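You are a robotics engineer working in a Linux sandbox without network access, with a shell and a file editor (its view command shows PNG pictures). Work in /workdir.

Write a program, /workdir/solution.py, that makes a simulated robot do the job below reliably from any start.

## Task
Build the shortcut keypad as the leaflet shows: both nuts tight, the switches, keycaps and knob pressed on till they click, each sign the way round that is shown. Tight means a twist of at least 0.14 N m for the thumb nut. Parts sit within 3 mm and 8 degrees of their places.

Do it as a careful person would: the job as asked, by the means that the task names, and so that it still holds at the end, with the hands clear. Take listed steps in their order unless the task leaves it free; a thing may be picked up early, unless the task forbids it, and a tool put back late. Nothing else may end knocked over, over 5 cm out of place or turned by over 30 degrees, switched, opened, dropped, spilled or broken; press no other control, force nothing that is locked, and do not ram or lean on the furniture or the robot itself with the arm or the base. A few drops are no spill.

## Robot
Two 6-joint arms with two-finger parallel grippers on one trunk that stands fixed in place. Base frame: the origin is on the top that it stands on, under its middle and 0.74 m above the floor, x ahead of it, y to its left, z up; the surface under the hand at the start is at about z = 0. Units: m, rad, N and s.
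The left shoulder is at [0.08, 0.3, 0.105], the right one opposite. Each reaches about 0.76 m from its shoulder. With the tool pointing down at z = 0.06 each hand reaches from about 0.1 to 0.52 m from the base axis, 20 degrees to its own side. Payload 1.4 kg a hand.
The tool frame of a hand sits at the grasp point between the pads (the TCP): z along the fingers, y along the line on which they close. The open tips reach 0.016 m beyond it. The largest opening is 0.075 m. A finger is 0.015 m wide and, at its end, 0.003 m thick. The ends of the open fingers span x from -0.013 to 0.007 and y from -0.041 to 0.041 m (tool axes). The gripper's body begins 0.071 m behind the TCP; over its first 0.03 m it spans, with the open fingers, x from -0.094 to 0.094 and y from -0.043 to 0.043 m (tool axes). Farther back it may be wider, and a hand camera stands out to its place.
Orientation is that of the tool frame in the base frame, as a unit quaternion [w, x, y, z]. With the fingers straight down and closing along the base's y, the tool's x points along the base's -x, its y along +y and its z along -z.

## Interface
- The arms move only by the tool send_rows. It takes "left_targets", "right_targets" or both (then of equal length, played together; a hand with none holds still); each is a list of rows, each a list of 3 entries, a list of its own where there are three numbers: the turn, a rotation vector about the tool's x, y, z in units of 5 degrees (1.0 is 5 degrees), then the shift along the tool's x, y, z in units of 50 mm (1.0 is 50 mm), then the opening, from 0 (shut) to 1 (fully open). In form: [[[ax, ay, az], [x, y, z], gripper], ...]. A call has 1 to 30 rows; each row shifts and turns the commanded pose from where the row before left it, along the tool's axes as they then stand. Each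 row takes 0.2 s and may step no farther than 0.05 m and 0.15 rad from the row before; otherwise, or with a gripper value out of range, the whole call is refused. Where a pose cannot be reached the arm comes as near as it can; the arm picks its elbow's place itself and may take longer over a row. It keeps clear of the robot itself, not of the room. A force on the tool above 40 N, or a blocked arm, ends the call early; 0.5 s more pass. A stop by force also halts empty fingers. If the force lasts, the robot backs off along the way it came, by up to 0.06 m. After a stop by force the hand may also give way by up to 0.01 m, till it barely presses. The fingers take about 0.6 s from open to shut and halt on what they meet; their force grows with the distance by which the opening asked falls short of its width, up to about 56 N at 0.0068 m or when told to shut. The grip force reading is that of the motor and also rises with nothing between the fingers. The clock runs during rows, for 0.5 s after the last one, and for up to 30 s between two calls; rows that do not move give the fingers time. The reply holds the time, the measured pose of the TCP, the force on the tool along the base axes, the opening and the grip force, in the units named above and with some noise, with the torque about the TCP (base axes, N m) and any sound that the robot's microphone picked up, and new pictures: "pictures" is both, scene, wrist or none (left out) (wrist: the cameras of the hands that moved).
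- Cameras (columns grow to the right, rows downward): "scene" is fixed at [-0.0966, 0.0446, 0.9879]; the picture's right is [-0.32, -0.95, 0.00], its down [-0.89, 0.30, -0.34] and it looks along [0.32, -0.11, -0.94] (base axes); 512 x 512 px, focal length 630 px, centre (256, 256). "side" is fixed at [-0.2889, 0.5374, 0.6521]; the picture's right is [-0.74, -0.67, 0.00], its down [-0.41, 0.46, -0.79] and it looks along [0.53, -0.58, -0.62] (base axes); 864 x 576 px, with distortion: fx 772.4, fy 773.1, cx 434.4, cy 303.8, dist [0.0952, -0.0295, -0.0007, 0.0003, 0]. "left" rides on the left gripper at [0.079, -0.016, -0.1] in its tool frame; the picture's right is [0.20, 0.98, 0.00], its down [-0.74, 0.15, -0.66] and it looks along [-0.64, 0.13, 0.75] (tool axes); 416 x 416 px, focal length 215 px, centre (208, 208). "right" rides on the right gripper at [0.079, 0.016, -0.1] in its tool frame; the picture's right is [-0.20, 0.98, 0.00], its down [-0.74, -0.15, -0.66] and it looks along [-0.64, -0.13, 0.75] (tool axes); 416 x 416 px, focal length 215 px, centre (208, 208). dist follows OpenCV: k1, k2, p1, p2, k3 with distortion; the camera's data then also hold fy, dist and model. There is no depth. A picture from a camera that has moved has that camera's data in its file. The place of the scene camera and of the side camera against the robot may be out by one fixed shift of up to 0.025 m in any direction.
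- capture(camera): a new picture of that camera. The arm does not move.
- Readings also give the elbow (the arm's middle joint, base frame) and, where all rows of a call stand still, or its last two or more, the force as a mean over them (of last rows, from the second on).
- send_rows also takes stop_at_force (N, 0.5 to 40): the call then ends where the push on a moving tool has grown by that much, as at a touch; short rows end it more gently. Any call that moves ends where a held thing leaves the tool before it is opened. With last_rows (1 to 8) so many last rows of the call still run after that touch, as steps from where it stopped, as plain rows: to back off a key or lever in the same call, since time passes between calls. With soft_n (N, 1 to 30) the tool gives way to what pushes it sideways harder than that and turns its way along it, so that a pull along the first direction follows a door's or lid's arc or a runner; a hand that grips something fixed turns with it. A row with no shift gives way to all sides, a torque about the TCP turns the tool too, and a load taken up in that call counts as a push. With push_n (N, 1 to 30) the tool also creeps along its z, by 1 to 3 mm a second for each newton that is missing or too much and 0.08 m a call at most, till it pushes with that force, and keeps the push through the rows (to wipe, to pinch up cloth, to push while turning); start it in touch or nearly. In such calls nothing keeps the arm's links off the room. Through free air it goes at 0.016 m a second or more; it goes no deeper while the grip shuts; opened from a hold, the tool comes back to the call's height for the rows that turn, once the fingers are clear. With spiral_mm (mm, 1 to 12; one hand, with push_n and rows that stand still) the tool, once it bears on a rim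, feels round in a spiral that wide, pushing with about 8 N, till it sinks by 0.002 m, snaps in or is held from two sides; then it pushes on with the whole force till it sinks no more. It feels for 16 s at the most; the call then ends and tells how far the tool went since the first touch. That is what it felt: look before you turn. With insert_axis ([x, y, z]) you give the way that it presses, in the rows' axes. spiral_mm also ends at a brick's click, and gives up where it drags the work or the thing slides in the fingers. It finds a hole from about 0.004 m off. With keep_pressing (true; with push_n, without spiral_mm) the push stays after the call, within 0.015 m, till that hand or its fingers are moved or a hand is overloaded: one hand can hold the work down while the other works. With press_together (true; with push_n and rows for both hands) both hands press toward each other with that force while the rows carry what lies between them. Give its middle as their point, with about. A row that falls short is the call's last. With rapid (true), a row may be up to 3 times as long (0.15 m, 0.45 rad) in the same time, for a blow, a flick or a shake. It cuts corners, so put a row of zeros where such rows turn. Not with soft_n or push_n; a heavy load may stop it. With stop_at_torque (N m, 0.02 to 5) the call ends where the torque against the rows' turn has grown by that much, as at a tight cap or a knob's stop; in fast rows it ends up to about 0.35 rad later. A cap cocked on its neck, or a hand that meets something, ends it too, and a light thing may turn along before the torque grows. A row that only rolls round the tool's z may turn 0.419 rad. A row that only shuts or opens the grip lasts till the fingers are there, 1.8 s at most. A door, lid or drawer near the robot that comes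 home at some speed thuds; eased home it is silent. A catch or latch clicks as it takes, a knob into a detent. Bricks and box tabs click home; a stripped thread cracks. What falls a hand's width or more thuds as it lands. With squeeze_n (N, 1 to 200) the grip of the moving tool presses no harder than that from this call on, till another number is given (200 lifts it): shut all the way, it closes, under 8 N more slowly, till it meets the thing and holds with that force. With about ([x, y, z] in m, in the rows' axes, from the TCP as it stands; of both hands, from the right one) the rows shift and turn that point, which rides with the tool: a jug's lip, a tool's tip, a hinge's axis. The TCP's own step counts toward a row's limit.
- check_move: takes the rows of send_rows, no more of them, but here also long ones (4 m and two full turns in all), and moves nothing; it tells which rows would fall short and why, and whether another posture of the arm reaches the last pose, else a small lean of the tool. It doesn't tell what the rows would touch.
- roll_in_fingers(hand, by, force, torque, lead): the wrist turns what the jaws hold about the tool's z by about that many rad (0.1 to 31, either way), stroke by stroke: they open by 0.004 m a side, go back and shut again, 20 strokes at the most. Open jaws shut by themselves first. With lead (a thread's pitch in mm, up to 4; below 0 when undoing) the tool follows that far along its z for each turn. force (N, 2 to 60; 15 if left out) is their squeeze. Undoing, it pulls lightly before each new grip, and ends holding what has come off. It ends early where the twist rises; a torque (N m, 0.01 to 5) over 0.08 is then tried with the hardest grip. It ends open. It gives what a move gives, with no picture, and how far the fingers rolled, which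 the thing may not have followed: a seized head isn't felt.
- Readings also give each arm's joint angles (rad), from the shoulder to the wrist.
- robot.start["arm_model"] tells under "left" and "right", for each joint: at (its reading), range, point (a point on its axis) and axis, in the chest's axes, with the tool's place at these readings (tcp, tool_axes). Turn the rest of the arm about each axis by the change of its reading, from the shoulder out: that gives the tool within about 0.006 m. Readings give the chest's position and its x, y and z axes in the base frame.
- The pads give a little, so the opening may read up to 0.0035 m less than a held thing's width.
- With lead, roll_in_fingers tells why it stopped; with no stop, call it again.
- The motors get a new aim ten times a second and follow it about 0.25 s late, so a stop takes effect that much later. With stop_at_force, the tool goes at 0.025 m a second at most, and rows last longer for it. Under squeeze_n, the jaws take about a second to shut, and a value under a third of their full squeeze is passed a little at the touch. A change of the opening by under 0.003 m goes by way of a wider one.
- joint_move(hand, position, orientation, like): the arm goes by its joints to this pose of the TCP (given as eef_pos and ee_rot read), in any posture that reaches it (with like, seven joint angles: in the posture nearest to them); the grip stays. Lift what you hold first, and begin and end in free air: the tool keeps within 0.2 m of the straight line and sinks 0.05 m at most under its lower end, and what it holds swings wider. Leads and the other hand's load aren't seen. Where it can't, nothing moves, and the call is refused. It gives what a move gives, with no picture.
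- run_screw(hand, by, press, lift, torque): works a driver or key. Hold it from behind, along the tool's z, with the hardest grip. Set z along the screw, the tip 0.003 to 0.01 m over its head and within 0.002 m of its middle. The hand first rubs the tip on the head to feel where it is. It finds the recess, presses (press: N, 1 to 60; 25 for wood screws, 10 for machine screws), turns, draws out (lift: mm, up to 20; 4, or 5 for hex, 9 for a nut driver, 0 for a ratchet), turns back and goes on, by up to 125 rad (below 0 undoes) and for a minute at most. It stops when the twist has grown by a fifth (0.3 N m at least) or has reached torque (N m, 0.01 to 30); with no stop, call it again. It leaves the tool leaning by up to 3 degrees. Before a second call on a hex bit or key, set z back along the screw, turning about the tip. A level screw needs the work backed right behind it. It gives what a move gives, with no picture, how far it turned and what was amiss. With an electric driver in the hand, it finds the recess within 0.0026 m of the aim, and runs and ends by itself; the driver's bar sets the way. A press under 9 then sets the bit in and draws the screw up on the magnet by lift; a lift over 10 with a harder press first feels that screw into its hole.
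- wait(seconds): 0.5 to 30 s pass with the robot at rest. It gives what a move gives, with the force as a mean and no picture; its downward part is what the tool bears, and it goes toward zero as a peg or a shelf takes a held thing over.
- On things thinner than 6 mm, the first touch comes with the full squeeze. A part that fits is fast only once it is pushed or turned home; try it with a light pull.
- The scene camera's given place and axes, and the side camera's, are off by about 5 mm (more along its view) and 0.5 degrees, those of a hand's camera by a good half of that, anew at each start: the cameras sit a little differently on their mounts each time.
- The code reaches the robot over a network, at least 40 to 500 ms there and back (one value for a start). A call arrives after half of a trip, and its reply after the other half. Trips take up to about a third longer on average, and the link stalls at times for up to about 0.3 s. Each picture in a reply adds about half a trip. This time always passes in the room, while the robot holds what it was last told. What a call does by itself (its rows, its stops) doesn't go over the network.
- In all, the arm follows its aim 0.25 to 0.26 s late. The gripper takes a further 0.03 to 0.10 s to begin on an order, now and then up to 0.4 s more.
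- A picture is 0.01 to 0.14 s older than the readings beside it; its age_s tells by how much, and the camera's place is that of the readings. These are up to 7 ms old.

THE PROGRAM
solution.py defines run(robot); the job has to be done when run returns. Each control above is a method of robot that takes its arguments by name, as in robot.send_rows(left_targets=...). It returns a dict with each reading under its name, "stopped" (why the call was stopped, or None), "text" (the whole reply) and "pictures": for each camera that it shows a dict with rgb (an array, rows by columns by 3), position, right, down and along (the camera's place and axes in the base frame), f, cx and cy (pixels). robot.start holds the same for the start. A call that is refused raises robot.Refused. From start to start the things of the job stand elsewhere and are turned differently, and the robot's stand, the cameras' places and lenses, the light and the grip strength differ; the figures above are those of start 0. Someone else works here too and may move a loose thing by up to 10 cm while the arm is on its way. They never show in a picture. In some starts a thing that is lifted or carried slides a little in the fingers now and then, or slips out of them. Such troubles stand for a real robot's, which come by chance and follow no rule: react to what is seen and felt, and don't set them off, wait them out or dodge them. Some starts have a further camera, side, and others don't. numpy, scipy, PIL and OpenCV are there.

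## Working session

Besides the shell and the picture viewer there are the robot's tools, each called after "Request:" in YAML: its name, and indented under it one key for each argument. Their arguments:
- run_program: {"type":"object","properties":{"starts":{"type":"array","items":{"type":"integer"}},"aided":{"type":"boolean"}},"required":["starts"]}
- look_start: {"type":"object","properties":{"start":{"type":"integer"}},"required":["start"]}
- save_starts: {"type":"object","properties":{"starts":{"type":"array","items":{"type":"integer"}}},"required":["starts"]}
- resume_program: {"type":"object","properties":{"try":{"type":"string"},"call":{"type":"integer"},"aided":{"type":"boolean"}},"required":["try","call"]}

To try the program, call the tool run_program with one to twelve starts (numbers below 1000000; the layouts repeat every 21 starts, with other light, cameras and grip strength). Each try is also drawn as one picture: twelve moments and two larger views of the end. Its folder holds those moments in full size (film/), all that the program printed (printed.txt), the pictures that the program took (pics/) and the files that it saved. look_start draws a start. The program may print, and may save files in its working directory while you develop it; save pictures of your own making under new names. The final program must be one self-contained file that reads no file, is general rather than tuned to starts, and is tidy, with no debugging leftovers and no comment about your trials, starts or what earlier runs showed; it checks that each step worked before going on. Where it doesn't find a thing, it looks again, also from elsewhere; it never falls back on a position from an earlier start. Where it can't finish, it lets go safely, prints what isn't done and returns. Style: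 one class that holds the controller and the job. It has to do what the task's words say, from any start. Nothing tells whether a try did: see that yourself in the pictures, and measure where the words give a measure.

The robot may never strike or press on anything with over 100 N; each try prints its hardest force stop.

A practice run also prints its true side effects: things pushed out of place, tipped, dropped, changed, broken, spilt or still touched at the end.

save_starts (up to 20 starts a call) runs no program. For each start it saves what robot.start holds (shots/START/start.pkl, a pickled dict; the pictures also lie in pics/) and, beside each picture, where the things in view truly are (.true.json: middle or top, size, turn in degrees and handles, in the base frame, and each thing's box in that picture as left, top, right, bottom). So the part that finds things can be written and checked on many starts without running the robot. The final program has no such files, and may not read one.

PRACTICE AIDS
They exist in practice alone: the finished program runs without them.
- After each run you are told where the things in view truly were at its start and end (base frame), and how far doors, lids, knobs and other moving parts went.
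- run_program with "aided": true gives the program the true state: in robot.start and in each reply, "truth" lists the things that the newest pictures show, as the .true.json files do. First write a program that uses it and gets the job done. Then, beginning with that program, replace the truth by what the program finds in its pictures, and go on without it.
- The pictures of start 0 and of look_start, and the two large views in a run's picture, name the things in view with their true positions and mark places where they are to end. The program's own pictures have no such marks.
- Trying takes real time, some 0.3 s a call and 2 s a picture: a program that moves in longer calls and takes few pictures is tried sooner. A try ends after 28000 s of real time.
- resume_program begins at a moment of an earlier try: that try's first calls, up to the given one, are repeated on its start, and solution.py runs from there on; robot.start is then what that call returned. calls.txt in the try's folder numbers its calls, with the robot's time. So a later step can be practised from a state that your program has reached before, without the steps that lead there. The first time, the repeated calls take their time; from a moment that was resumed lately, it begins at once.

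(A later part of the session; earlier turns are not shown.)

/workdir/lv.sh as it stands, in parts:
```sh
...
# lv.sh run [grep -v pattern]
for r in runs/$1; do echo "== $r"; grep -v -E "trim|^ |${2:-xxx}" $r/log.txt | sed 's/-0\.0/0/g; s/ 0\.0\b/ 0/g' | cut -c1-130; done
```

```bash
cd /workdir; cat src/60_handle.py
```

```text
    # ------------------------------------------------------------------ watching the keypad and the hand

    def keypad_shape(self, eye, floor, pivot=np.eye(4)):
        """The edges of the keypad, as far as it is built, that lie above a height and can be seen from a point.
        They are given in a frame on the keypad."""
        shapes = []
        for thing in self.things:
            if thing.slot is not None:
                shape = thing.shape.reshape(-1, 4, 3) @ thing.slot[:3, :3].T
                shape[:, 0] += thing.slot[:3, 3]
                points, shown = carry(self.base.pose, shape[:, 0]), shape[:, 0, 2] > floor
                for other in self.things:
                    if other is not thing and other.pose is not None:
                        box = inv(other.pose @ level(*other.kind.middle))
                        start, way = carry(box, points), (eye - points) @ box[:3, :3].T
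                        near, far = np.sort([(side * other.kind.half - start) / way for side in (-1, 1)], 0)
                        shown &= near.max(1).clip(0) > far.min(1)
                shape[:, 0] -= pivot[:3, 3]
                shapes.append(shape[shown].reshape(-1, 12))
        return np.vstack(shapes)

    def place_keypad(self, pose):
        for thing in self.things:
            if thing.slot is not None:
                thing.pose = pose @ thing.slot

    def ground_keypad(self):
        """Forgets what has been measured of the keypad's height and lean."""
        self.place_keypad(at_height(levelled(self.base.pose), 0))

    def watch_keypad(self, view, reach=0, depth=0.2):
        """Fits the keypad's topmost layer to a picture, from up to so many mm aside and in depth; gives whether
        it is there."""
        floor = max(thing.kind.seat for thing in self.things[:3] if thing.slot is not None)
        pivot = level((inv(self.base.pose) @ view.tool)[0, 3], 0, PLATE.seat + PLATE.top)
        shape = self.keypad_shape(view.camera[:3, 3], floor + MM, pivot)
        if len(shape) < 20:
            return False
        x, y, z, yaw = grid(span(reach, 1.5), span(reach, 1.5), span(depth, 3), span(reach / 4, 1.5))
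        poses = levelled(self.base.pose @ pivot) @ level(x * MM, y * MM, z * MM * (depth > 1), yaw * DEG)
        pose, score = self.search([view], shape, poses, [2, 2, depth, 0.4, 0.3, 1], 1.2)
        self.note('keypad', score, untwist(inv(self.base.pose @ pivot) @ pose) / np.repeat([MM, DEG], 3), view, shape, pose)
        if score > 0.22:
            self.place_keypad(pose @ inv(pivot))
        return score > 0.22

    def visit_keypad(self, arm, tool, depth=0.2):
        """Goes to a pose over the keypad, given in the keypad's frame, and measures the keypad from there."""
        for _ in range(3):
            view = self.travel(arm, self.above(arm, self.base.pose @ tool)[0], look=True)
            if arm.load:
                self.watch_load(view)
            if self.watch_keypad(view, 7.5, depth) or self.watch_keypad(view, 12, 4):
                return view
            whole = Record(**{**vars(self.base), 'shape': self.keypad_shape(self.base.pose[:3, 3] + [0, 0, 0.3], 0)})
            if not self.locate(whole):
                break
            self.place_keypad(whole.pose)
        raise Stuck('the keypad is nowhere to be seen')

    def measure_studs(self, arm, tool):
        """Measures the keypad with an empty hand: from its middle, where both studs show, and from a pose where
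        a long part will hide them."""
        arm.opening = 1.0
        middle = frame(tool[:3, :3], [*tool[:2, 0] * 0.02, tool[2, 3] + 0.01])
        self.ground_keypad()
        views = [self.visit_keypad(arm, middle, 3), self.visit_keypad(arm, tool)]
        floor = 14 * MM if self.board.slot is None else BOARD.seat + MM
        shape = self.keypad_shape(views[0].camera[:3, 3], floor)
        pose = self.track(views, shape, levelled(self.base.pose), [3, 3, 3, 0.6, 0.6, 1], (2, 2, 1.5, 1.5))
        self.note('studs', untwist(inv(self.base.pose) @ pose) / np.repeat([MM, DEG], 3), pose[2, 3] / MM, views[0], shape, pose)
        self.place_keypad(self.track(views[1:], shape, pose, [1, 1, 0.2, 0.1, 0.1, 0.1], (1.5, 1.5)))
        self.note('studs', untwist(inv(pose) @ self.base.pose) / np.repeat([MM, DEG], 3), views[1], shape, self.base.pose)

    def watch_load(self, view, trusted=False, pressed=False):
        """Fits the held part to a picture; it may have slid along the fingers, upward if it was pressed, or swung
        between the pads.  A small shift is taken for the picture's own error, unless that is trusted."""
        arm = view.arm
        thing, across = arm.load, level(yaw=heading(inv(arm.hold)))
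        pose, long = view.tool @ arm.hold @ across, arm.load.kind.long
        shape = (thing.shape.reshape(-1, 4, 3) @ across[:3, :3]).reshape(-1, 12)
        z, roll, pitch = grid(np.arange(-5 if long else 0 if pressed else -3, 6), span(6 * long, 2), span(8 * long, 2))
        pads = level(*(inv(pose) @ view.tool @ level(PAD, 0, TIP - 3 * MM))[:3, 3])
        poses = pose @ pads @ twist(np.c_[0 * z, 0 * z, z * MM, roll * DEG, pitch * DEG, 0 * z]) @ inv(pads)
        spread = [2, 1, 3, 3, 3, 2] if long else [0.5, 0.3, 1, 0.5, 0.7, 0.7]
        fitted = self.search([view], shape, poses, spread)[0]
        change = inv(pose @ pads) @ fitted @ pads
        self.note('load', self.score([view], shape, fitted[None], 0.7)[0], untwist(change) / np.repeat([MM, DEG], 3), view, shape, fitted)
        if norm(change[:3, 3]) < 1.5 * MM and not trusted:
            change = frame(change[:3, :3] if long else np.eye(3), [0, 0, 0])
        thing.pose = pose @ pads @ change @ inv(across @ pads)
        arm.hold = inv(view.tool) @ thing.pose

    @staticmethod
    def deeper(view, pose, depth):
        """The shift that takes a pose so much farther down along the line of sight."""
        sight = (pose - view.camera)[:3, 3]
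        return level(*sight * depth / -sight[2])

    # ------------------------------------------------------------------ picking up and putting down

    def lowest_tip(self, arm, tool):
        return carry(tool, self.hand_points(arm.gap)[:8])[:, 2].min()

    def look_round(self, arm, joints):
        """Pictures with the wrist turned to two other sides, as far as there is room."""
        tool, views = backed(self.tool(arm, joints), 10 * MM), []
        for roll in wrap(joints[5] + np.array([-2.1, 2.1])).clip(*0.95 * arm.limits[5]):
            turned = tool @ level(yaw=(joints[5] - roll) * arm.side)
            if (self.crowding(carry(turned, self.hand_points(FULL_GAP))) == 0
                    and self.in_reach(arm, turned, {}, MM)):
                views.append(self.travel(arm, self.above(arm, turned)[0], look=True))
        return views

    def pick(self, thing, plan):
        """Looks at a part from close by and grips it.  Gives False if it has to be planned anew."""
        arm, kind, planned = plan.arm, thing.kind, thing.pose
        breadth = kind.width * (abs(plan.grasp[:2, 1]).sum() if kind.turns and not kind.long else 1)
        arm.opening = (breadth + OPENING) / FULL_GAP
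        hover = self.above(arm, backed(planned @ plan.grasp, HOVER))[0]
        sides = self.look_round(arm, hover) if thing.vague else []
        view = self.travel(arm, hover, look=True)
        if thing.vague and not self.tell_form(thing, [*sides, view]) or not self.confirm(thing, view):
            thing.tried.append(planned @ plan.grasp)
            self.locate(thing)
            return False
        turned = untwist(inv(planned) @ thing.pose)[3:] / [5, 5, 20]
        if thing.kind is not kind or abs(turned).max() > DEG:
            return False
        thing.tried.append(thing.pose @ plan.grasp)
        if not self.in_reach(arm, thing.pose @ plan.grasp, {}, 0.6 * plan.margin):
            return False
        self.straddle(thing, plan, view)
        self.centre(thing, plan)
        self.grip(arm, 0, squeeze_n=FIRM)
        self.note('gap', arm.gap / MM, (inv(self.tool(arm)) @ thing.pose - plan.hold)[:3, 3] / MM)
        if not kind.width - 3.5 * MM < arm.gap < (kind.width if plan.final else breadth) + 1.5 * MM:
            raise Mishap('the fingers missed the %s' % thing.name)
        arm.load, arm.hold = thing, self.settled(inv(self.tool(arm)) @ thing.pose, plan.hold, kind)
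        thing.origin, thing.tried = thing.pose, []
        self.move(arm, backed(self.tool(arm), HOVER), pace=0.5)
        return True

    def straddle(self, thing, plan, view):
        """Brings the open fingers down beside a part, and feels how deep it lies."""
        arm, kind, grasp = plan.arm, thing.kind, thing.pose @ plan.grasp
        clear = backed(grasp, min(kind.top - self.lowest_tip(arm, plan.grasp) + 6 * MM, 18 * MM))
        self.move(arm, clear)
        self.trim(arm, clear, 2 * MM, 4 * MM)
        self.move(arm, backed(grasp, 3 * MM), pace=0.3)
        if kind is not PLATE:
            floor = thing.pose @ level(kind.handle, 0, kind.floor)
            for depth in np.arange(0, 13, 3) * MM:
                self.press(arm, level(z=floor[2, 3] - depth - self.lowest_tip(arm, grasp)) @ grasp, 4, pace=0.09)
                push = self.push(arm)
                if push > TOUCH or self.fell_short():
                    break
            sunk = floor[2, 3] - self.lowest_tip(arm, self.tool(arm)) - GIVE * push
            self.note('felt', sunk / MM, depth / MM, push, (self.tool(arm) - grasp)[:2, 3] / MM)
            if abs(sunk) > 9 * MM or push < 2.5:
                raise Mishap('the fingers do not come down beside the %s' % thing.name)
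            thing.pose = self.deeper(view, floor, sunk) @ thing.pose
            self.move(arm, thing.pose @ plan.grasp, pace=0.3)

    def centre(self, thing, plan):
        """Moves the open fingers till a picture shows the part midway between them."""
        arm, kind = plan.arm, thing.kind
        spread = [2, 2, 2 if kind is PLATE else 0.3, *([2, 1, 1] if kind.long else [0.1, 0.1, 3])]
        tolerance = np.array([8, 5, 4] if kind is PLATE else [2.6 if plan.final else 4, 4.5, 2.6]) * MM
        for _ in range(3):
            expected, grasp = thing.pose, thing.pose @ plan.grasp
            grasp = level(z=max(-self.lowest_tip(arm, grasp), 0) * (kind is PLATE)) @ grasp
            self.trim(arm, grasp, 1.5 * MM, (0.9 if kind is SWITCH else 1.5) * MM, lever=kind.half[0])
            view = self.send(arm, [arm.aim], free=False, look=True)
            poses = expected @ level(*grid(span(3, 1), span(3, 1)) * MM)
            thing.pose, score = self.search([view], thing.shape, poses, spread)
            miss = untwist(inv(thing.pose @ inv(expected) @ grasp) @ view.tool)
            self.note('before', score, miss / np.repeat([MM, DEG], 3), view, thing.shape, thing.pose)
            if score < 0.15 or norm(miss[3:5]) > 8 * DEG:
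                break
            if (abs(miss[:3]) < tolerance).all():
                return
        raise Mishap('the %s is not between the fingers' % thing.name)

    @staticmethod
    def settled(found, planned, kind):
        """Where a part comes to lie in the hand when the pads have centred it and set it straight."""
        handle = level(kind.handle, 0, kind.tips + 4 * MM) if kind is not PLATE else level(inv(planned)[0, 3])
        shift = (found @ handle - planned @ handle)[:3, 3] * [1, 0, 1]
        return frame(np.eye(3), shift) @ planned

    def release(self, arm, room=10 * MM):
        """Takes the push off and opens the fingers."""
        arm.load, arm.opening = None, min((arm.gap + room) / FULL_GAP, 1)
        self.send(arm, [arm.motor], free=False)

    def withdraw(self, arm):
        self.move(arm, backed(self.tool(arm), 25 * MM), pace=0.4, squeeze_n=FIRM)

    def set_down(self, thing, goal, arm):
        """Puts the held part on the table."""
        tool = goal @ inv(arm.hold)
        self.travel(arm, self.above(arm, tool, 15 * MM)[0])
        self.press(arm, tool, 6)
        self.send(arm, [arm.motor], free=False)
        self.let_fall(arm)
        if goal[2, 2] < 0.5:
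            vars(thing).update(vars(thing.forms[0]), vague=True)
        self.release(arm)
        self.withdraw(arm)

    def put_aside(self, arm):
        """Lifts the held part and puts it down on a free spot, or else where it was taken from."""
        self.withdraw(arm)
        spot = self.easiest(arm, arm.load, self.free_spots(arm.load), arm.hold)
        self.set_down(arm.load, arm.load.origin if spot is None else spot, arm)

    def let_fall(self, arm):
        """Takes the held part to lie on the table beneath the hand."""
        middle = self.tool(arm) @ arm.hold @ level(*arm.load.kind.middle)
        arm.load.pose = at_height(levelled(middle), 0)

    # ------------------------------------------------------------------ putting parts on the keypad

    def touch(self, arm, spot, gap=0.0):
        """Brings the empty fingertips down on a spot of the keypad, whose depth a picture leaves in doubt;
        gives whether they have met it at about the right height, and draws them back if not."""
        arm.opening = gap / FULL_GAP
        for _ in range(2):
            view = self.visit_keypad(arm, at_height(spot, max(LOOKOUT, spot[2, 3] + 18 * MM)) @ inv(TIPS))
            goal = self.base.pose @ spot
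            self.hover(arm, TIPS, goal, 8 * MM, pace=0.5)
            self.trim(arm, goal, 1.2 * MM, 4 * MM, TIPS, 8 * MM)
            sunk = self.descend(arm, TIPS, goal[2, 3], 7 * MM)
            if abs(sunk) < 7 * MM:
                self.place_keypad(self.deeper(view, goal, sunk) @ self.base.pose)
                return True
            self.withdraw(arm)
            self.ground_keypad()
        return False

    def feel_keypad(self, thing, arm, yaw):
        """Feels how high the keypad stands, on a broad face at or beside a small part's place."""
        spot, gap = level(thing.x, 0, PLATE.seat + PLATE.top, yaw), 22 * MM
        if thing.kind is CAP:
            spot, gap = at_height(spot, CAP.entry), 0
        elif thing.kind is KNOB:
            spot, gap = level(SLOTS[4] * MM, 0, CAP.seat + CAP.top, yaw), 0
        if not self.touch(arm, spot, gap):
            raise Mishap('the keypad is not felt where the %s belongs' % thing.name)
        self.withdraw(arm)

    def held(self, arm):
        """The pose of the held part on the keypad."""
        return inv(self.base.pose) @ self.tool(arm) @ arm.hold

    def bear(self, arm, pose, force, aside=(0, 0), **options):
        """Presses the held part toward a pose on the keypad."""
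        tool = self.base.pose @ pose @ inv(arm.hold)
        view = self.press(arm, tool, force, aside=self.base.pose[:2, :2] @ aside, **options)  # DEV
        self.note('bear', force, untwist(inv(pose) @ self.held(arm)) / np.repeat([MM, DEG], 3), self.reply[arm.name + '_wrist_force'][2])
        return view  # DEV
        return self.press(arm, tool, force, aside=self.base.pose[:2, :2] @ aside, **options)

    def align(self, arm, pose):
        """Brings the held part's leading point to where it would sink onto a pose on the keypad."""
< truncated lines 268-297 >
...)[2, 3], 4 * MM)
        self.note('sunk', untwist(inv(entry) @ self.held(arm) @ level(kind.lead)) / np.repeat([MM, DEG], 3), self.reply[arm.name + '_finger_force'])
        if sunk < 2.5 * MM and kind not in (CAP, KNOB):
            return False
        if kind.long:
            return self.thread(arm, heading(aim))
        if 'snap' not in self.sounds:
            self.bear(arm, level(*self.held(arm)[:2, 3], kind.seat, heading(aim)), kind.force)
        sunk = kind.entry - self.held(arm)[2, 3] - GIVE * kind.force
        return 'snap' in self.sounds or (sunk > 4 * MM and kind is not CAP)

    def thread(self, arm, yaw):
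        """Lowers a long part that has found one stud, and swings it from side to side till the other end has
        found its own; gives whether both ends have gone down over their studs."""
        kind, lead = arm.load.kind, level(arm.load.kind.lead)

        def lower(height, force):
            pose = level(*(self.held(arm) @ lead)[:2, 3], height, yaw) @ inv(lead)
            self.watch_load(self.bear(arm, pose, force, look=True))
            ends = carry(self.held(arm), np.outer(STUDS, [MM, 0, 0]))
            self.note('ends', ends.ravel() / MM)
            return ends[:, 2].max() < height + 5 * MM, np.ptp(ends[:, 1]) < 12 * MM

        for swing in (0.03, 0.045, 0.06, 0):
            down, straight = lower(kind.entry - 10 * MM, 1)
            if down:
                return straight and all(lower(kind.seat, kind.force))
            if swing:
                spin = np.linalg.solve(self.jacobian(arm, arm.link, arm.hold @ lead), [0, 0, 0, 0, 0, swing])
                self.send(arm, arm.aim + np.outer(np.sin(np.linspace(0, 4 * np.pi, 29)), spin), free=False)
        return False

    def register(self, arm):
        """Lifts a long part a little and sets it down pushed against one side of its studs.  With board and plate
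        against the same side, the holes lie right over the sockets."""
        pose = self.held(arm)
        off_middle = (pose @ inv(arm.hold))[0, 3]
        for rise, force in (3.5 * MM, 0), (0, 3):
            self.bear(arm, level(z=rise) @ pose @ level(yaw=0.25 * off_middle), force, (2.2, -2.0))

    @staticmethod
    def likeliest(misses, sight, bias):
        """The likeliest spot for a part's hole that misses have not ruled out.  Pictures leave most doubt along
        the camera's line of sight, and a bias along it."""
        spots = grid(span(4.5, 0.25), span(4.5, 0.25)).T
        chance = (1 + ((spots[:, 0] - bias) / 3) ** 2 + (spots[:, 1] / 2) ** 2) ** -3
        spots = spots @ turn([0, 0, -sight])[:2, :2] * MM
        for spot, weight in misses:
            chance *= 1 - weight * np.exp(-0.5 * (norm(spots - spot, axis=1) / (0.7 * MM)) ** 2)
        return spots[chance.argmax()]

    def ease_grip(self, arm):
        """Holds a keycap so lightly that it can settle on its switch without levering that out."""
        self.grip(arm, 0, squeeze_n=LIGHT)

    def mount(self, thing, slot, arm):
        """Brings the held part over its place and offers it, a little aside each time, till it goes in."""
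        kind, lookout = thing.kind, at_height(slot, LOOKOUT) @ inv(arm.hold)
        if kind.long:
            self.watch_load(self.travel(arm, self.above(arm, self.base.pose @ lookout)[0], look=True), trusted=True)
        else:
            self.visit_keypad(arm, lookout)
        if kind is CAP:
            self.ease_grip(arm)
        self.sounds, misses = [], []
        for way in np.tile(DIAGONALS, (4 if kind.long else 2, 1)):
            spot = self.likeliest(misses, heading(lookout), kind is BOARD)
            aim = level(*spot) @ slot
            if self.slide_in(arm, aim, way) if kind is SWITCH else self.slip_on(arm, aim):
                break
            misses += [(spot, 0.35), (((self.held(arm) - slot) @ level(kind.lead))[:2, 3], 0.85)]
            self.send(arm, [arm.motor], free=False)
            clear = level(*self.held(arm)[:2, 3], kind.entry + 8 * MM, heading(slot))
            self.watch_load(self.move(arm, self.base.pose @ clear @ inv(arm.hold), look=True, pace=0.3), pressed=True)
        else:
            raise Mishap('the %s does not go in' % thing.name)
        if kind.long:
            self.register(arm)
        if kind is not CAP:
            self.send(arm, [arm.motor], free=False)
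        self.note('eased', untwist(inv(slot) @ self.held(arm)) / np.repeat([MM, DEG], 3), 'tool', lookout[:2, :2].T @ ((self.held(arm) - slot) @ level(kind.lead))[:2, 3] / MM, self.sounds)
        self.release(arm, (22 if kind in (SWITCH, CAP, KNOB) else 10) * MM)
        thing.slot, thing.pose = slot, self.base.pose @ slot
        self.withdraw(arm)
        self.note('left', self.sounds)

    def press_home(self, thing):
        """Presses on a part of the keypad with the fingertips; gives whether it stood as high as it should."""
        spots = level(thing.x, 0, thing.kind.seat + thing.kind.top, np.arange(0, 360, 15) * DEG)
        tools, verdicts = self.base.pose @ spots @ inv(TIPS), {}
        options = [(cost + (arm is not self.busy) + 3 * abs(spot[1, 0]), arm, spot, tool) for arm in self.arms
                   for cost, spot, tool in zip(self.effort(arm, thing, tools, -thing.kind.width), spots, tools)]
        for cost, arm, spot, tool in sorted(options, key=lambda option: option[0]):
            if cost < np.inf and self.in_reach(arm, tool, verdicts, 3 * MM):
                break
        else:
            raise Stuck('no hand can press on the %s' % thing.name)
        clicks = self.clicks
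        if not self.touch(arm, spot):
            return False
        for force in (13, 19):
            if self.clicks == clicks:
                self.press(arm, self.tool(arm), force)
        self.send(arm, [arm.motor], free=False)
        self.withdraw(arm)
        self.note('pressed', thing.name, self.clicks, self.sounds)
        return True

    def unlatched(self):
        """How many parts on the keypad have not clicked, or have sprung out again."""
        return max(sum(thing.slot is not None for thing in self.things[5:]) - self.clicks, 0)

    def make_fast(self):
        """Presses on the parts of the keypad, the newest first, till all have clicked.  Switches spring out where
        the nuts clamp the plate off its middle, so the nuts are eased while the switches set it right."""
        parts = [thing for thing in reversed(self.things[5:]) if thing.slot is not None]
        parts.sort(key=lambda thing: thing.done)
        caps, sprung = [thing for thing in parts if thing.kind is CAP], self.sprung
        self.note('make_fast', self.unlatched(), sprung)
        for nut in self.nuts:
            if nut.done and sprung > bool(caps):
                self.loosen(nut)
        bare = [thing for thing in parts if thing in caps or all(thing.x != cap.x for cap in caps)]
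        for thing in bare[:1] + (bare if sprung else []) + bare[:1]:
            if not self.press_home(thing):
                break
            if self.unlatched() and sprung and thing in caps:
                return self.take_off(thing)
            if not self.unlatched() or self.sprung > sprung:
                return
        thing.slot, thing.done, thing.upset = None, False, True
        raise Mishap('the %s does not sit in its place' % thing.name)

    def grip_cap(self, cap):
        """Grips a keycap where it sits on the keypad; gives the arm."""
        plan = self.plan(cap)
        arm = plan.arm
        if not self.touch(arm, level(cap.x, 0, CAP.seat + CAP.top, heading(cap.slot @ plan.grasp @ TIPS))):
            raise Mishap('the %s is not felt in its place' % cap.name)
        self.move(arm, backed(self.tool(arm), 8 * MM), pace=0.3)
        self.grip(arm, CAP.width + OPENING)
        self.move(arm, cap.pose @ plan.grasp, pace=0.3)
        self.trim(arm, cap.pose @ plan.grasp, MM, MM)
        self.grip(arm, 0, squeeze_n=FIRM)
        arm.hold = self.settled(inv(self.tool(arm)) @ cap.pose, plan.hold, CAP)
        return arm

    def take_off(self, cap):
        """Pulls a keycap off a switch that has come loose beneath it, as that will not click through the cap.  A
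        slight twist wedges the switch in the plate meanwhile."""
        arm = self.grip_cap(cap)
        for yaw in np.array([8, -8, 7, -7, 9, -9]) * DEG:
            self.sounds = []
            for pose in level(0, 0, np.array([0, 6, 4]) * MM, np.array([yaw, yaw, 0])):
                self.move(arm, cap.pose @ pose @ inv(arm.hold), pace=0.3, free=False)
                self.note('pull', yaw / DEG, untwist(inv(cap.slot) @ self.held(arm))[[2, 5]] / [MM, DEG], self.reply[arm.name + '_ft_torque'][2], self.sounds)
            if self.sounds[-1:] == ['pop']:
                arm.load, cap.slot, cap.done = cap, None, False
                next(thing for thing in self.things[5:] if thing.x == cap.x).done = False
                return self.put_aside(arm)
            self.bear(arm, cap.slot, SWITCH.force)
        raise Mishap('the %s does not come off its loose switch' % cap.name)

    # ------------------------------------------------------------------ the nuts

    def stroke_poses(self, nut, height, yaws):
        return self.base.pose @ level(nut.x, 0, height, yaws) @ inv(TIPS)

    def stroke_range(self, nut):
        """The arm with the longest run of turns, clockwise from above, in which it can work on a nut."""
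        yaws, options = -np.arange(72) * 5 * DEG, []
        tools = self.stroke_poses(nut, 0.028, yaws)
        for arm in self.arms:
            joints, efforts = self.solve(arm, tools)[0], self.effort(arm, nut, tools, OPENING)
            for count, start in itertools.product((35, 28, 21, 14), range(0, 72, 2)):
                window = (start + np.arange(count)) % 72
                if abs(np.diff(joints[window, 5])).max() < 1:
                    cost = efforts[window].max() + 150 / count + (arm is not self.busy)
                    options.append((cost, arm, joints[window[::3]], yaws[start] + yaws[:count]))
        for cost, arm, path, window in sorted(options, key=lambda option: option[0]):
            self.make_way(arm)
            if cost < np.inf and self.allowed(arm, self.approach(arm, path)):
                self.note('window', arm.name, len(window), cost)
                return arm, window
        raise Stuck('no hand can turn the %s' % nut.name)

    def sweep(self, arm, nut, height, yaws, **options):
        """Turns the hand about a nut."""
        joints = self.solve(arm, self.stroke_poses(nut, height, yaws))[0]
        ahead = np.tanh(np.gradient(joints, axis=0) / 0.01) * (SLIDE + BACKLASH)
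        self.send(arm, (joints + ahead)[1:], **options)

    def turn_to(self, arm, nut, height, yaws, yaw, **options):
        """Turns the hand about a nut as fast as it goes; gives how far it has turned clockwise."""
        start = self.stroke_angle(arm, yaws)
        steps = np.linspace(start, yaw, int(abs(yaw - start) / (22 * DEG)) + 2)
        self.sweep(arm, nut, height, steps, rapid=True, **options)
        return start - self.stroke_angle(arm, yaws)

    def stroke_angle(self, arm, yaws):
        return yaws.mean() + wrap(heading(inv(self.base.pose) @ self.tool(arm) @ DOWN) - yaws.mean())

    def draw_tight(self, arm, nut, yaws):
        """Turns a nut on in small steps with a firm grip; gives whether the twist has reached its mark."""
        start, twists = min(yaws.mean() + 45 * DEG, yaws[0]), [0]
        self.turn_to(arm, nut, 0.030, yaws, start)
        self.grip(arm, 0, squeeze_n=FIRM)
        for yaw in np.arange(start, max(start - 100 * DEG, yaws[-1]) + 5 * DEG, -5 * DEG):
            self.sweep(arm, nut, 0.028, yaw - np.array([0, 2.5, 5]) * DEG, free=False)
            twists.append(self.reply[arm.name + '_ft_torque'][2])
            if np.mean(twists[-2:]) > TIGHT:
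                break
        self.note('draw', np.array(twists) * 100, arm.gap / MM)
        self.release(arm, 12 * MM)
        return np.mean(twists[-2:]) > TIGHT

    def reach_round(self, nut):
        """Brings open fingers round a nut on its stud; gives the arm and the turns in which it can work."""
        arm, yaws = self.stroke_range(nut)
        if not self.touch(arm, level(nut.x, 0, nut.slot[2, 3] + NUT.top, yaws.mean())):
            nut.slot = nut.slot if nut.turned else None
            raise Mishap('the %s is not on its stud' % nut.name)
        over = self.stroke_poses(nut, 0.049, yaws.mean())
        self.move(arm, over, pace=0.3)
        self.grip(arm, NUT.width + 12 * MM)
        self.trim(arm, over, 1.5 * MM, 4 * MM)
        self.move(arm, self.stroke_poses(nut, 0.032, yaws.mean()), pace=0.5)
        return arm, yaws

    def tighten(self, nut):
        """Runs a nut down its stud stroke by stroke, and then draws it tight."""
        arm, yaws = self.reach_round(nut)
        limit = nut.turned + 10
        while nut.turned < limit:
            height = max(0.032 - nut.turned * 0.5 * MM, 0.029)
            self.turn_to(arm, nut, height, yaws, yaws[0])
            self.grip(arm, 0, squeeze_n=10)
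            if arm.gap < NUT.width - 5 * MM:
                nut.slot = nut.slot if nut.turned else None
                raise Mishap('the %s is not on its stud' % nut.name)
            nut.turned += self.turn_to(arm, nut, height, yaws, yaws[-1], free=False, stop_at_torque=0.1) / (2 * np.pi)
            stopped = self.reply['stopped']
            self.note('stroke', nut.turned, arm.gap / MM, self.reply[arm.name + '_ft_torque'][2] * 100, bool(stopped))
            self.release(arm, 12 * MM)
            if (stopped or nut.turned > 6.5) and self.draw_tight(arm, nut, yaws):
                nut.slot, nut.done = at_height(nut.slot, PLATE.seat + PLATE.top), True
                return self.withdraw(arm)
        raise Stuck('the %s does not get tight' % nut.name)

    def loosen(self, nut):
        """Turns a nut back till it is clear of the plate, slowly at first and with the hardest grip."""
        eased = 0
        for _ in range(6):
            arm, yaws = self.reach_round(nut)
            start, nut.done = max(yaws.mean() - 45 * DEG, yaws[-1]), False
            self.turn_to(arm, nut, 0.030, yaws, start)
            self.trim(arm, self.stroke_poses(nut, 0.029, start), 1.2 * MM, 2 * MM)
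            self.grip(arm, 0, squeeze_n=200)
            self.sweep(arm, nut, 0.029, start + np.arange(0, 41, 4) * DEG, free=False, stop_at_torque=1)
            if not self.reply['stopped']:
                self.turn_to(arm, nut, 0.029, yaws, yaws[0], free=False, stop_at_torque=1)
            if not self.reply['stopped'] and arm.gap > NUT.width - 5 * MM:
                eased += yaws[0] - start
            self.note('loosen', eased / DEG, arm.gap / MM, self.reply['stopped'])
            self.release(arm, 12 * MM)
            self.withdraw(arm)
            if eased > 110 * DEG:
                return
        raise Stuck('the %s does not come loose' % nut.name)
```

```bash
cd /workdir; for s in 210 220 224 228 400 404; do echo == $s; awk '/checkpoint first nut/{exit} /bear|eased|checkpoint|ends/' runs/074_start$s/log.txt | sed 's/-0\.0/0/g' | cut -c1-120 | grep -B4 eased | grep -v '^--'; done; diff src_071/60_handle.py src/60_handle.py | head -80
```

```text
== 210
93 208s bear 5 [-0.6 0.7 -0.1 0.1 -0.1 -0.1] 6.5
93 208s ends [-94.5 0.5 16.5 95.5 0.2 18.4] | z18-37 t1
94 210s bear 0 [2.0 -2.6 -1.4 -0.7 -0.5 -0.7] -1.4
95 211s bear 3 [2.4 -2.0 0.3 -0.7 -0.6 -0.7] 1.6
96 212s eased [1.2 -1.0 0.3 -1.7 -0.7 -0.1] tool [1.2 -1.2] [] | z18-38 t1
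127 247s bear 6 [1.4 0.1 -0.1 -0.1 -0.6 0.2] 4.4
127 247s ends [94.0 0.3 20.3 -96.0 -0.3 21.2] | z20-26 t2
128 250s bear 0 [-2.9 1.7 -2.7 0.5 0.7 -0.3] -1.4
129 251s bear 3 [-2.8 2.0 0.3 0.6 0.7 -0.3] 3.0
130 252s eased [-0.8 1.0 0.1 2.5 0.2 0.2] tool [0.8 1.0] [] | z20-26 t2
== 220
92 230s bear 5 [0.8 -0.1 -0.6 0 0.2 -0.2] 5.6
92 230s ends [-94.2 -0.7 17.0 95.8 -1.2 17.3] | z18-37 t2
93 232s bear 0 [0.8 -0.5 0 -0.2 0.0 -0.7] -1.6
94 234s bear 3 [0.8 -0.7 0 -0.2 0 -0.6] 2.9
95 235s eased [-0.4 -0.6 0.6 -1.1 0.4 -0.1] tool [0.4 -0.7] [] | z18-38 t2
127 274s bear 6 [-0.7 0.5 -0.5 0.5 0.3 0.1] 8.9
127 274s ends [95.1 -1.5 20.5 -94.9 -1.5 20.4] | z21-25 t1
128 276s bear 0 [-1.7 0.7 -2.5 0.0 0.3 0.2] -1.4
129 278s bear 3 [-2.0 0.7 0.4 0.1 0.3 0.1] 5.4
130 279s eased [-0.8 1.6 0.2 -2.9 0 -0.2] tool [-0.8 -1.6] [] | z21-25 t1
== 224
103 220s bear 5 [0.2 0.9 0.3 0.2 -0.1 -0.2] 7.4
103 220s ends [-94.1 1.2 16.8 95.9 0.6 18.7] | z17-37 t2
104 222s bear 0 [1.0 -2.9 -2.2 -0.5 -0.2 -0.5] -1.4
105 224s bear 3 [1.5 -2.6 -0.1 -0.5 -0.4 -0.6] 1.9
106 225s eased [0.4 -1.2 0.8 -0.2 -0.5 0.0] tool [1.1 -0.4] [] | z17-37 t2
145 272s bear 6 [0.2 0.6 -1.2 0.1 -0.1 -0.1] 5.2
145 272s ends [94.1 -0.2 20.6 -95.9 0.2 19.4] | z21-25 t1
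146 274s bear 0 [-1.9 0.5 -1.3 0.1 0.4 0.4] -3.1
147 276s bear 3 [-1.8 0.8 0.5 0.2 0.3 0.4] 2.6
148 276s eased [-0.1 0.2 -0.3 -0.1 0.5 0] tool [-0.1 -0.2] [] | z21-26 t1
== 228
97 203s bear 5 [0 1.0 0.2 -0.2 0.1 -0.2] 8.6
97 203s ends [-95.0 0.3 16.5 95.0 -0.4 18.4] | z18-37 t2
98 205s bear 0 [1.7 -2.7 -1.3 -0.6 -0.4 -0.6] -2.1
99 206s bear 3 [2.1 -2.6 -0.2 -0.7 -0.5 -0.5] 4.2
100 207s eased [0.6 -2.1 0.2 -1.6 -0.7 0] tool [2.1 -0.6] [] | z18-37 t1
129 239s bear 6 [-0.3 0.3 -0.6 0.1 -0.1 0.1] 8.7
129 239s ends [96.8 -0.1 20.5 -93.2 -0.8 20.2] | z21-25 t1
130 241s bear 0 [-1.3 1.5 -3.0 0.3 0.2 -0.3] -2.0
131 242s bear 3 [-1.6 1.6 -0.3 0.3 0.3 -0.3] 4.9
132 243s eased [-1.1 0.4 0.1 0.2 -0.1 0.2] tool [1.1 0.4] [] | z21-25 t1
== 400
107 232s bear 5 [-0.5 -0.8 0.9 -0.3 0.8 0.4] 7.6
107 232s ends [-97.7 -1.1 21.6 92.3 0 17.2] | z18-36 t1
108 234s bear 0 [1.8 -1.3 -2.7 -0.3 -0.6 -0.7] -1.9
109 236s bear 3 [1.5 -1.5 -0.2 -0.4 -0.5 -0.7] 5.1
110 236s eased [-1.6 -1.0 1.6 0.3 0.9 0.3] tool [1.6 -0.4] [] | z18-36 t1
145 274s bear 6 [1.0 0.3 -0.3 -0.2 -0.7 0.1] 7.8
145 274s ends [-94.8 0.9 19.3 95.2 1.4 22.1] | z21-27 t0
146 276s bear 0 [1.3 -1.6 -2.6 -0.5 -0.2 0.3] -1.8
147 278s bear 3 [1.2 -1.6 0.5 -0.5 -0.2 0.2] 3.1
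148 278s eased [0.1 0.2 0.5 -2.1 -0.8 0.1] tool [-0.1 0.2] [] | z22-27 t0
== 404
148 298s bear 5 [-0.1 0.6 0.1 0.4 0.5 -0.3] 6.8
148 298s ends [-95.1 0.1 18.5 94.9 -0.1 17.3] | z17-37 t2
149 300s bear 0 [0.9 -2.6 -3.0 -0.6 -0.2 -0.5] -1.8
150 302s bear 3 [0.9 -2.2 0.0 -0.6 -0.2 -0.5] 4.9
151 303s eased [0.0 -0.5 0.0 0.6 0.4 0.1] tool [0.3 0] [] | z18-37 t2
192 358s bear 6 [-0.7 0.1 -0.5 -0.4 0.2 0] 7.1
192 358s ends [95.9 -0.6 21.9 -94.1 -0.3 19.4] | z21-25 t1
193 360s bear 0 [-0.2 1.7 -2.5 0.3 0.1 0.3] -3.0
194 362s bear 3 [-0.5 1.8 0.1 0.4 0.1 0.2] 2.2
195 363s eased [-0.1 1.1 0.3 0.6 0.4 -0.2] tool [-0.1 -1.1] [] | z21-25 t1
76,78c76,78
<     def watch_load(self, view, trusted=False):
<         """Fits the held part to a picture; it may have slid along the fingers or swung between the pads.  A small
<         shift is taken for the picture's own error, unless that is trusted."""
---
>     def watch_load(self, view, trusted=False, pressed=False):
>         """Fits the held part to a picture; it may have slid along the fingers, upward if it was pressed, or swung
>         between the pads.  A small shift is taken for the picture's own error, unless that is trusted."""
83c83
<         z, roll, pitch = grid(np.arange(-5 if long else -3, 6), span(6 * long, 2), span(8 * long, 2))
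---
>         z, roll, pitch = grid(np.arange(-5 if long else 0 if pressed else -3, 6), span(6 * long, 2), span(8 * long, 2))
328a329,336
>     def register(self, arm):
>         """Lifts a long part a little and sets it down pushed against one side of its studs.  With board and plate
>         against the same side, the holes lie right over the sockets."""
>         pose = self.held(arm)
>         off_middle = (pose @ inv(arm.hold))[0, 3]
>         for rise, force in (3.5 * MM, 0), (0, 3):
>             self.bear(arm, level(z=rise) @ pose @ level(yaw=0.25 * off_middle), force, (2.2, -2.0))
> 
362c370
<             self.watch_load(self.move(arm, self.base.pose @ clear @ inv(arm.hold), look=True, pace=0.3))
---
>             self.watch_load(self.move(arm, self.base.pose @ clear @ inv(arm.hold), look=True, pace=0.3), pressed=True)
364a373,374
>         if kind.long:
>             self.register(arm)
468,469c478
<             path = np.vstack([np.linspace(arm.aim, self.hub(path[0]), 4)[1:], path])
<             if cost < np.inf and self.allowed(arm, path):
---
>             if cost < np.inf and self.allowed(arm, self.approach(arm, path)):
```

```bash
cd /workdir; cat src/00_head.py; sed -n 1,167p src/15_shapes.py
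```

```text
"""Builds the shortcut keypad with two soft arms and their hand cameras.

Lengths are in m and angles in rad, except in the tables of shapes, which are in mm.
A pose is a 4 x 4 matrix.  The keypad's frame lies on the table midway between its studs,
with x toward the knob and y away from the wooden strip.
"""
import itertools
import re
from collections import Counter

import cv2
import numpy as np
from numpy.linalg import inv, norm
from scipy.ndimage import maximum_filter
from scipy.optimize import linear_sum_assignment
from scipy.signal import fftconvolve
from scipy.spatial import ConvexHull, cKDTree
from scipy.spatial.transform import Rotation

MM = 1e-3
DEG = np.pi / 180
JOINTS = [0, 1, 3, 4, 5, 6]
FULL_GAP = 0.075
FLAT = [0, 0, 1, 0, 0, -1]
DOWN = np.diag([-1.0, 1.0, -1.0, 1.0])

# Friction: how far a joint trails its aim while it moves, and how far it may at rest.
SLIDE = np.array([4, 8.5, 7, 6, 6.5, 6]) * 1e-3
STICK = 2 * SLIDE
BACKLASH = np.array([2.2, 0, 0, 0, 0, 0]) * 1e-3
STIFFNESS = np.array([80, 80, 80, 10, 10, 10])
STRAIGHT_ELBOW = 0.68
LINK_MASSES = np.array([0, 1.3, 1.2, 0.4, 0.4, 0.7])

# Errors of an arm, usual value and spread.  The rows: joint offsets, sag per N m of gravity,
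# twist of the arm's foot, twist of the camera's mount.
USUAL_ERRORS = np.array([[0, 0, 24, 0, 0, 0], [0, 1.2, 0, 24, 35, 0],
                         [0, 0, 0, 0, -14, 0], [0, 0, 0, 0, 0, 0]]) * 1e-3
ERROR_SPREAD = np.array([[25, 20, 20, 55, 40, 35], [0, 1, 1.5, 6, 10, 0],
                         [8, 8, 6, 8, 8, 0], [0.4, 0.4, 0.4, 3, 3, 3]]) * 1e-3

# Joint angles of the views over the table; the same angles give the mirrored pose on the right.
SURVEY = [[-0.9, -0.4, 1.9, 1.4, 1.8, -1.7], [-0.1, -0.3, 1.9, 1.4, 1.9, -1.5],
          [0.9, 0.0, 1.8, 1.3, 2.0, -1.8], [1.1, -0.3, 1.9, 1.4, 1.7, -1.3],
          [0.9, 0.4, 1.2, 1.35, 1.6, 0.0], [0.6, -0.2, 1.9, 1.3, 1.3, 1.4],
          [0.5, -0.3, 2.0, 1.3, 1.1, 1.9], [0.3, -0.3, 2.0, 1.3, 1.3, 1.8],
          [-0.7, -0.3, 1.9, 1.0, 1.3, 1.8], [-0.9, 0.0, 1.8, 1.3, 1.1, 1.7],
          [-1.6, -0.3, 2.0, 1.3, 1.2, 1.5], [-1.3, -0.3, 1.8, 1.4, 1.3, 1.1]]
PARK = np.array([-0.9, -0.1, 1.7, 1.4, 1.57, 0.0])
# The swing at which a hand nears the mast, the joints that draw it in to pass, and views behind an arm's foot.
BY_MAST = 1.55
TUCKED = [-0.45, 2.0, 1.45, 1.57]
BEHIND = [np.r_[swing, TUCKED, roll] for swing, roll in
          [(-1.9, 1.3), (-2.4, 1.3), (-2.5, -1.0), (2.9, 1.3), (2.7, -1.6), (2.1, -1.3), (1.6, -1.6)]]
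# About where the left hand feels for the table.
SOUNDINGS = [(0.2, 0.14), (0.38, 0.12), (0.18, -0.1)]

# Outlines of the left hand's fingers as its camera sees them: x, outward from the pad, z.
FINGERS = np.array([[[13.1, 15.9, -47.7], [9.7, 6.2, -17.2], [5.2, 3.1, 15.2],
                     [5.2, 0.3, 15.2], [-8.3, -0.1, 11.6], [-41.0, 0.8, -36.6]],
                    [[12.8, 13.4, -48.1], [9.5, 4.6, -16.4], [5.8, 2.9, 14.8],
                     [5.8, 0.1, 14.8], [-7.2, 0.4, 15.3], [-41.9, -0.5, -36.1]]]) * MM
# Cross sections of a finger from its tip up: z, least x, greatest x, thickness.
FINGER_SECTIONS = np.array([[15.2, -8, 5.5, 3], [-17, -29, 9.6, 5.5],
                            [-48, -46, 13, 15], [-68, -50, 16, 29]]) * MM
TIP = 15.2 * MM
PAD = -1.3 * MM
TIPS = np.array([[-1, 0, 0, PAD], [0, 1, 0, 0], [0, 0, -1, TIP], [0, 0, 0, 1]])
LOOKOUT = 52 * MM
LEAN = 9 * DEG
CRUISE = 0.085
OPENING = 15 * MM
HOVER = 35 * MM
GIVE = 0.1 * MM
TOUCH = 3.3
TIGHT = 0.27
FIRM = 40
LIGHT = 4
DIAGONALS = np.array([[1, 1], [-1, -1], [1, -1], [-1, 1]]) / np.sqrt(2)
ROLL = 72 * DEG


def oblong(length, width, z=0.0, x=0.0, y=0.0, corner=0.0):
    """The corners of a rectangle, which may be cut off."""
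    a, b = length / 2, width / 2
    half = [[a, corner - b], [a, b - corner], [a - corner, b], [corner - a, b]] if corner else [[a, -b], [a, b]]
    return np.array([[x + sign * u, y + sign * v, z] for sign in (1, -1) for u, v in half])


def circle(diameter, z=0.0, x=0.0, count=24):
    angles = np.arange(count) * 2 * np.pi / count
    return np.c_[x + diameter / 2 * np.cos(angles), diameter / 2 * np.sin(angles), np.full(count, z)]


def drawn(corners, step=1.5, facing=1):
    """The edges of a flat figure that faces up or down.  Each row holds a point, the edge's direction and two
    normals; the point shows where just one of these faces the camera."""
    corners = np.vstack([corners, corners[0]])
    points, tangents = edge_points(corners, np.ceil(norm(np.diff(corners, axis=0), axis=1) / step).astype(int))
    return np.c_[points * MM, tangents, np.tile([0, 0, facing, 0, 0, -1], (len(points), 1))]


def solid(*rings, step=1.5):
    """The edges of the convex body round these corners; each one shows only where it is on the outline."""
    hull, rows = ConvexHull(np.vstack(rings)), []
    normals = hull.equations[:, :3]
    for face, corner in np.ndindex(hull.neighbors.shape):
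        other, ends = hull.neighbors[face, corner], hull.points[np.delete(hull.simplices[face], corner)]
        if other > face and normals[face] @ normals[other] < 0.999:
            points, tangents = edge_points(ends, [int(np.ceil(norm(ends[1] - ends[0]) / step))])
            rows.append(np.c_[points * MM, tangents, np.tile(np.r_[normals[face], normals[other]], (len(points), 1))])
    return np.vstack(rows)


def sign(*halves, upright=False):
    """The edges of a keycap's sign, from one half of each of its figures."""
    figures = [np.array(half + [(x, -y) for x, y in half[::-1] if y]) for half in halves]
    return [drawn(np.c_[figure[:, ::-1] if upright else figure, [10.2] * len(figure)], 1.2) for figure in figures]


def part(name, kind, *colours, x=0.0, marks=()):
    """A part, with x as its place along the keypad.  Its frame lies in the middle of its underside."""
    forms = [Record(kind=kind, shape=np.vstack([*kind.edges, *marks])),
             *(Record(kind=lying, shape=np.vstack(lying.edges)) for lying in kind.tumbled)]
    return Record(name=name, colours=np.array(colours), x=x * MM, forms=forms, **vars(forms[0]),
                  pose=None, origin=None, slot=None, done=False, upset=False, vague=False, turned=0.0, tried=[])


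def likeness(colours, wanted):
    """How like one of the wanted colours these are, from 0 to 1.  Light changes much but the hue, and that too
    where it overexposes the picture."""
    colours, best = np.float32(colours).clip(0), np.inf
    hues = np.complex64(np.exp(2j * np.pi / 3 * np.arange(3)))
    chroma, shade = colours @ hues, np.log(colours.mean(-1) + 20)
    for colour, gain in itertools.product(wanted, (1, 1.3, 1.65)):
        exposed = np.minimum(gain * colour, 255)
        own = exposed @ hues
        change = (chroma - own) * np.exp(-1j * np.angle(own))
        best = np.minimum(best, (change.real / (20 + 0.6 * abs(own))) ** 2 + (change.imag / (18 + 0.12 * abs(own))) ** 2
                          + ((shade - np.log(exposed.mean() + 20)) / 0.85) ** 2 + (np.log(gain) / 0.8) ** 2)
    return 1 / (1 + best ** 2)


def kind(size, turns, edges, patch=None, force=3, dip=0.0, upright=True, **lengths):
    """What parts of a kind share.  So many turns leave it the same, and its patch has the part's colour.

    handle, width: where along it the fingers hold it, and how far apart.
    floor, tips: how far above its underside the fingers come down beside it, and where they grip.
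    entry, seat: the height of its underside where it first meets the keypad, and where it ends.
    lead, dip: where along it that first meeting is, and by what angle that end is lowered for it.
    lever: how far from there a wrong turn matters.
    """
    low, high = np.array(size).T * MM
    patch = np.array(patch or size).T * MM
    lengths = dict.fromkeys(['handle', 'floor', 'entry', 'seat', 'lead', 'lever'], 0) | lengths
    return Record(middle=(low + high) / 2, half=(high - low) / 2, top=high[2], turns=turns, edges=edges,
                  patch=Record(middle=patch.mean(0), half=(patch[1] - patch[0]) / 2), long=high[0] > 0.1,
                  force=force, dip=dip, upright=upright, tumbled=[], yaws=np.arange(0, 360 / (turns or 360), 15),
                  **{name: length * MM for name, length in lengths.items()})


def tumbled(upright, angle, *edges):
    """The kind that a part belongs to when it has rolled over by so many degrees, with its top toward x."""
    shape = np.vstack(edges).reshape(-1, 4, 3)
    flat = abs(shape[:, 2:, 2]).min(1) == 1
    shape = shape @ turn([0, angle * DEG, 0]).T
    shape[flat, 3] = [0, 0, -1]
    low, high = shape[:, 0].min(0), shape[:, 0].max(0)
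    shape[:, 0] -= [(low[0] + high[0]) / 2, 0, low[2]]
    turns = 1 if angle < 180 else upright.turns and 4
    return kind(block(*(high - low) / MM), turns, [shape.reshape(-1, 12)], upright=False,
                width=upright.width / MM, tips=1.5)


def block(length, width, height):
    return [(-length / 2, length / 2), (-width / 2, width / 2), (0, height)]


SLOTS = [-60, -36, -12, 12, 36, 60]
STUDS = [-95, 95]
BASE = kind([(-113, 113), (-45, 29), (0, 12)], 1,
            [solid(oblong(222, 72, 3, y=-8), oblong(224.7, 74, 12.7, y=-8), step=6),
             drawn(np.array([[-112, -31, 13.2], [112, -31, 13.2]]), 12),
             *(solid(circle(13, 14.5, x, 16), circle(13, 18, x, 16), step=2) for x in STUDS),
             *(solid(circle(5.2, 19, x, 12), circle(5.2, 36.2, x, 12)) for x in STUDS)],
            patch=[(-113, 113), (-44, -31), (0, 12)])
BOARD = kind(block(210, 44, 2), 1,
             [solid(oblong(209.8, 43.8, 0), oblong(209.8, 43.8, 2), step=5),
              *(drawn(oblong(4.5, 2.8, 2, x, 13), 2.5) for x in SLOTS),
              *(drawn(oblong(2.8, 2.8, 2, x)) for x in SLOTS[:5]),
              solid(oblong(11.3, 11.3, 2, SLOTS[5]), oblong(11.3, 11.3, 8.8, SLOTS[5]), step=2),
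              solid(circle(6, 9, SLOTS[5], 12), circle(6, 18, SLOTS[5], 12), step=2),
              *(drawn(circle(13, 3.5, x, 16), 4) for x in STUDS)],
             handle=SLOTS[5], width=11.3, tips=3, floor=2, entry=37, seat=18, force=5,
             lead=STUDS[1], dip=1.5 * DEG, lever=50)
PLATE = kind(block(214, 48, 4), 2,
             [drawn(oblong(214, 48, 4, corner=2), 5),
              *(drawn(oblong(14.2, 14.2, 4, x), 4) for x in SLOTS),
              *(drawn(circle(5.8, 4, x, 8), 4) for x in STUDS)],
             width=48, tips=-4, entry=37, seat=21, force=6, lever=107)
NUT = kind(block(21, 21, 13), 0,
           [solid(circle(21.5, 3.3), circle(21.5, 12.8), step=3), drawn(circle(5.4, 12.8, 0, 8), 4)],
           width=21.5, tips=4, entry=37, seat=29.7)
SWITCH = kind(block(15, 15, 16), 4,
              [solid(oblong(13.4, 13.4), oblong(15.8, 15.8, 8.5), oblong(12.3, 12.3, 12), step=2)],
              width=15.5, tips=6.2, entry=25, seat=19.7, force=11, lever=7.5)
CAP = kind(block(17.5, 17.5, 11), 1,
           [solid(oblong(18.5, 18.5, corner=1), oblong(15.5, 15.5, 10, corner=1), step=2)],
           width=18, tips=3, entry=35.3, seat=31.5, force=4, lever=9)
KNOB = kind(block(21, 21, 17), 0, [solid(circle(21.2), circle(21, 15.8), step=3)],
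            width=21, tips=5, entry=36, seat=26, force=12)
HUB = [solid(circle(12, 0.3, count=16), circle(12, 3.5, count=16), step=3), drawn(circle(5.4, count=8), 4, -1)]
NUT.tumbled = [tumbled(NUT, angle, *NUT.edges, *HUB) for angle in (90, 180)]
HOUSINGS = [solid(oblong(13.6, 13.6), oblong(13.6, 13.6, 5.3), step=3.5),
            solid(oblong(15.6, 15.6, 5.3), oblong(15.2, 15.2, 9), oblong(12.3, 12.3, 12), step=3),
            solid(oblong(3.4, 3.4, 12.5), oblong(3.4, 3.4, 15.4), step=3.5)]
SWITCH.tumbled = [tumbled(SWITCH, angle, *HOUSINGS) for angle in (78, 90, 122)]
SOCKET = [solid(oblong(18.2, 18.2, corner=1), oblong(15.3, 15.3, 10, corner=1)), drawn(oblong(4.6, 4.6), facing=-1)]
CAP.tumbled = [tumbled(CAP, angle, *SOCKET) for angle in (100, 180)]
KNOB.tumbled = [tumbled(KNOB, angle, *KNOB.edges, drawn(circle(6.4, count=12), 3, -1)) for angle in (90, 180)]
MAST = solid(circle(100, 0, count=32), circle(100, 42, count=32), step=5)


def leaflet():
    """The parts in the order in which they are put together.  The middle switch is the first of the switches,
    as it sets the plate right for the others."""
    brass = (122, 102, 33), (230, 200, 105)
    return [part('base', BASE, (160, 118, 88)),
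            part('board', BOARD, (66, 136, 86)),
            part('plate', PLATE, (190, 198, 205)),
            part('first nut', NUT, *brass, x=STUDS[0]),
            part('second nut', NUT, *brass, x=STUDS[1]),
            part('yellow switch', SWITCH, (218, 196, 58), x=SLOTS[2]),
            part('blue switch', SWITCH, (52, 101, 180), x=SLOTS[1]),
            part('red switch', SWITCH, (173, 57, 52), x=SLOTS[0]),
            part('green switch', SWITCH, (55, 126, 70), x=SLOTS[3]),
            part('brown switch', SWITCH, (115, 83, 61), x=SLOTS[4]),
            part('teal keycap', CAP, (70, 156, 155), x=SLOTS[0],
                 marks=sign([(-4.2, 3.7), (-2.2, 3.7)], [(-2.6, 0), (3.9, 3.9)])),
            part('orange keycap', CAP, (233, 141, 60), x=SLOTS[1], marks=sign([(-2.5, 3.4), (3.9, 0)])),
            part('purple keycap', CAP, (135, 105, 186), x=SLOTS[2],
                 marks=sign([(-5.1, 3.8), (0.2, 0)], [(-0.4, 3.8), (5.2, 0)])),
            part('pink keycap', CAP, (236, 164, 194), x=SLOTS[3],
                 marks=sign([(-3.8, 1.5), (-1.2, 1.5), (2.8, 4.2)])),
            part('cream keycap', CAP, (210, 210, 196), x=SLOTS[4],
                 marks=sign([(-3.7, 4.2), (-2.3, 4.2)], [(-0.6, 4.1), (4.2, 0)], upright=True)),
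            part('knob', KNOB, (34, 36, 40), x=SLOTS[5])]
```

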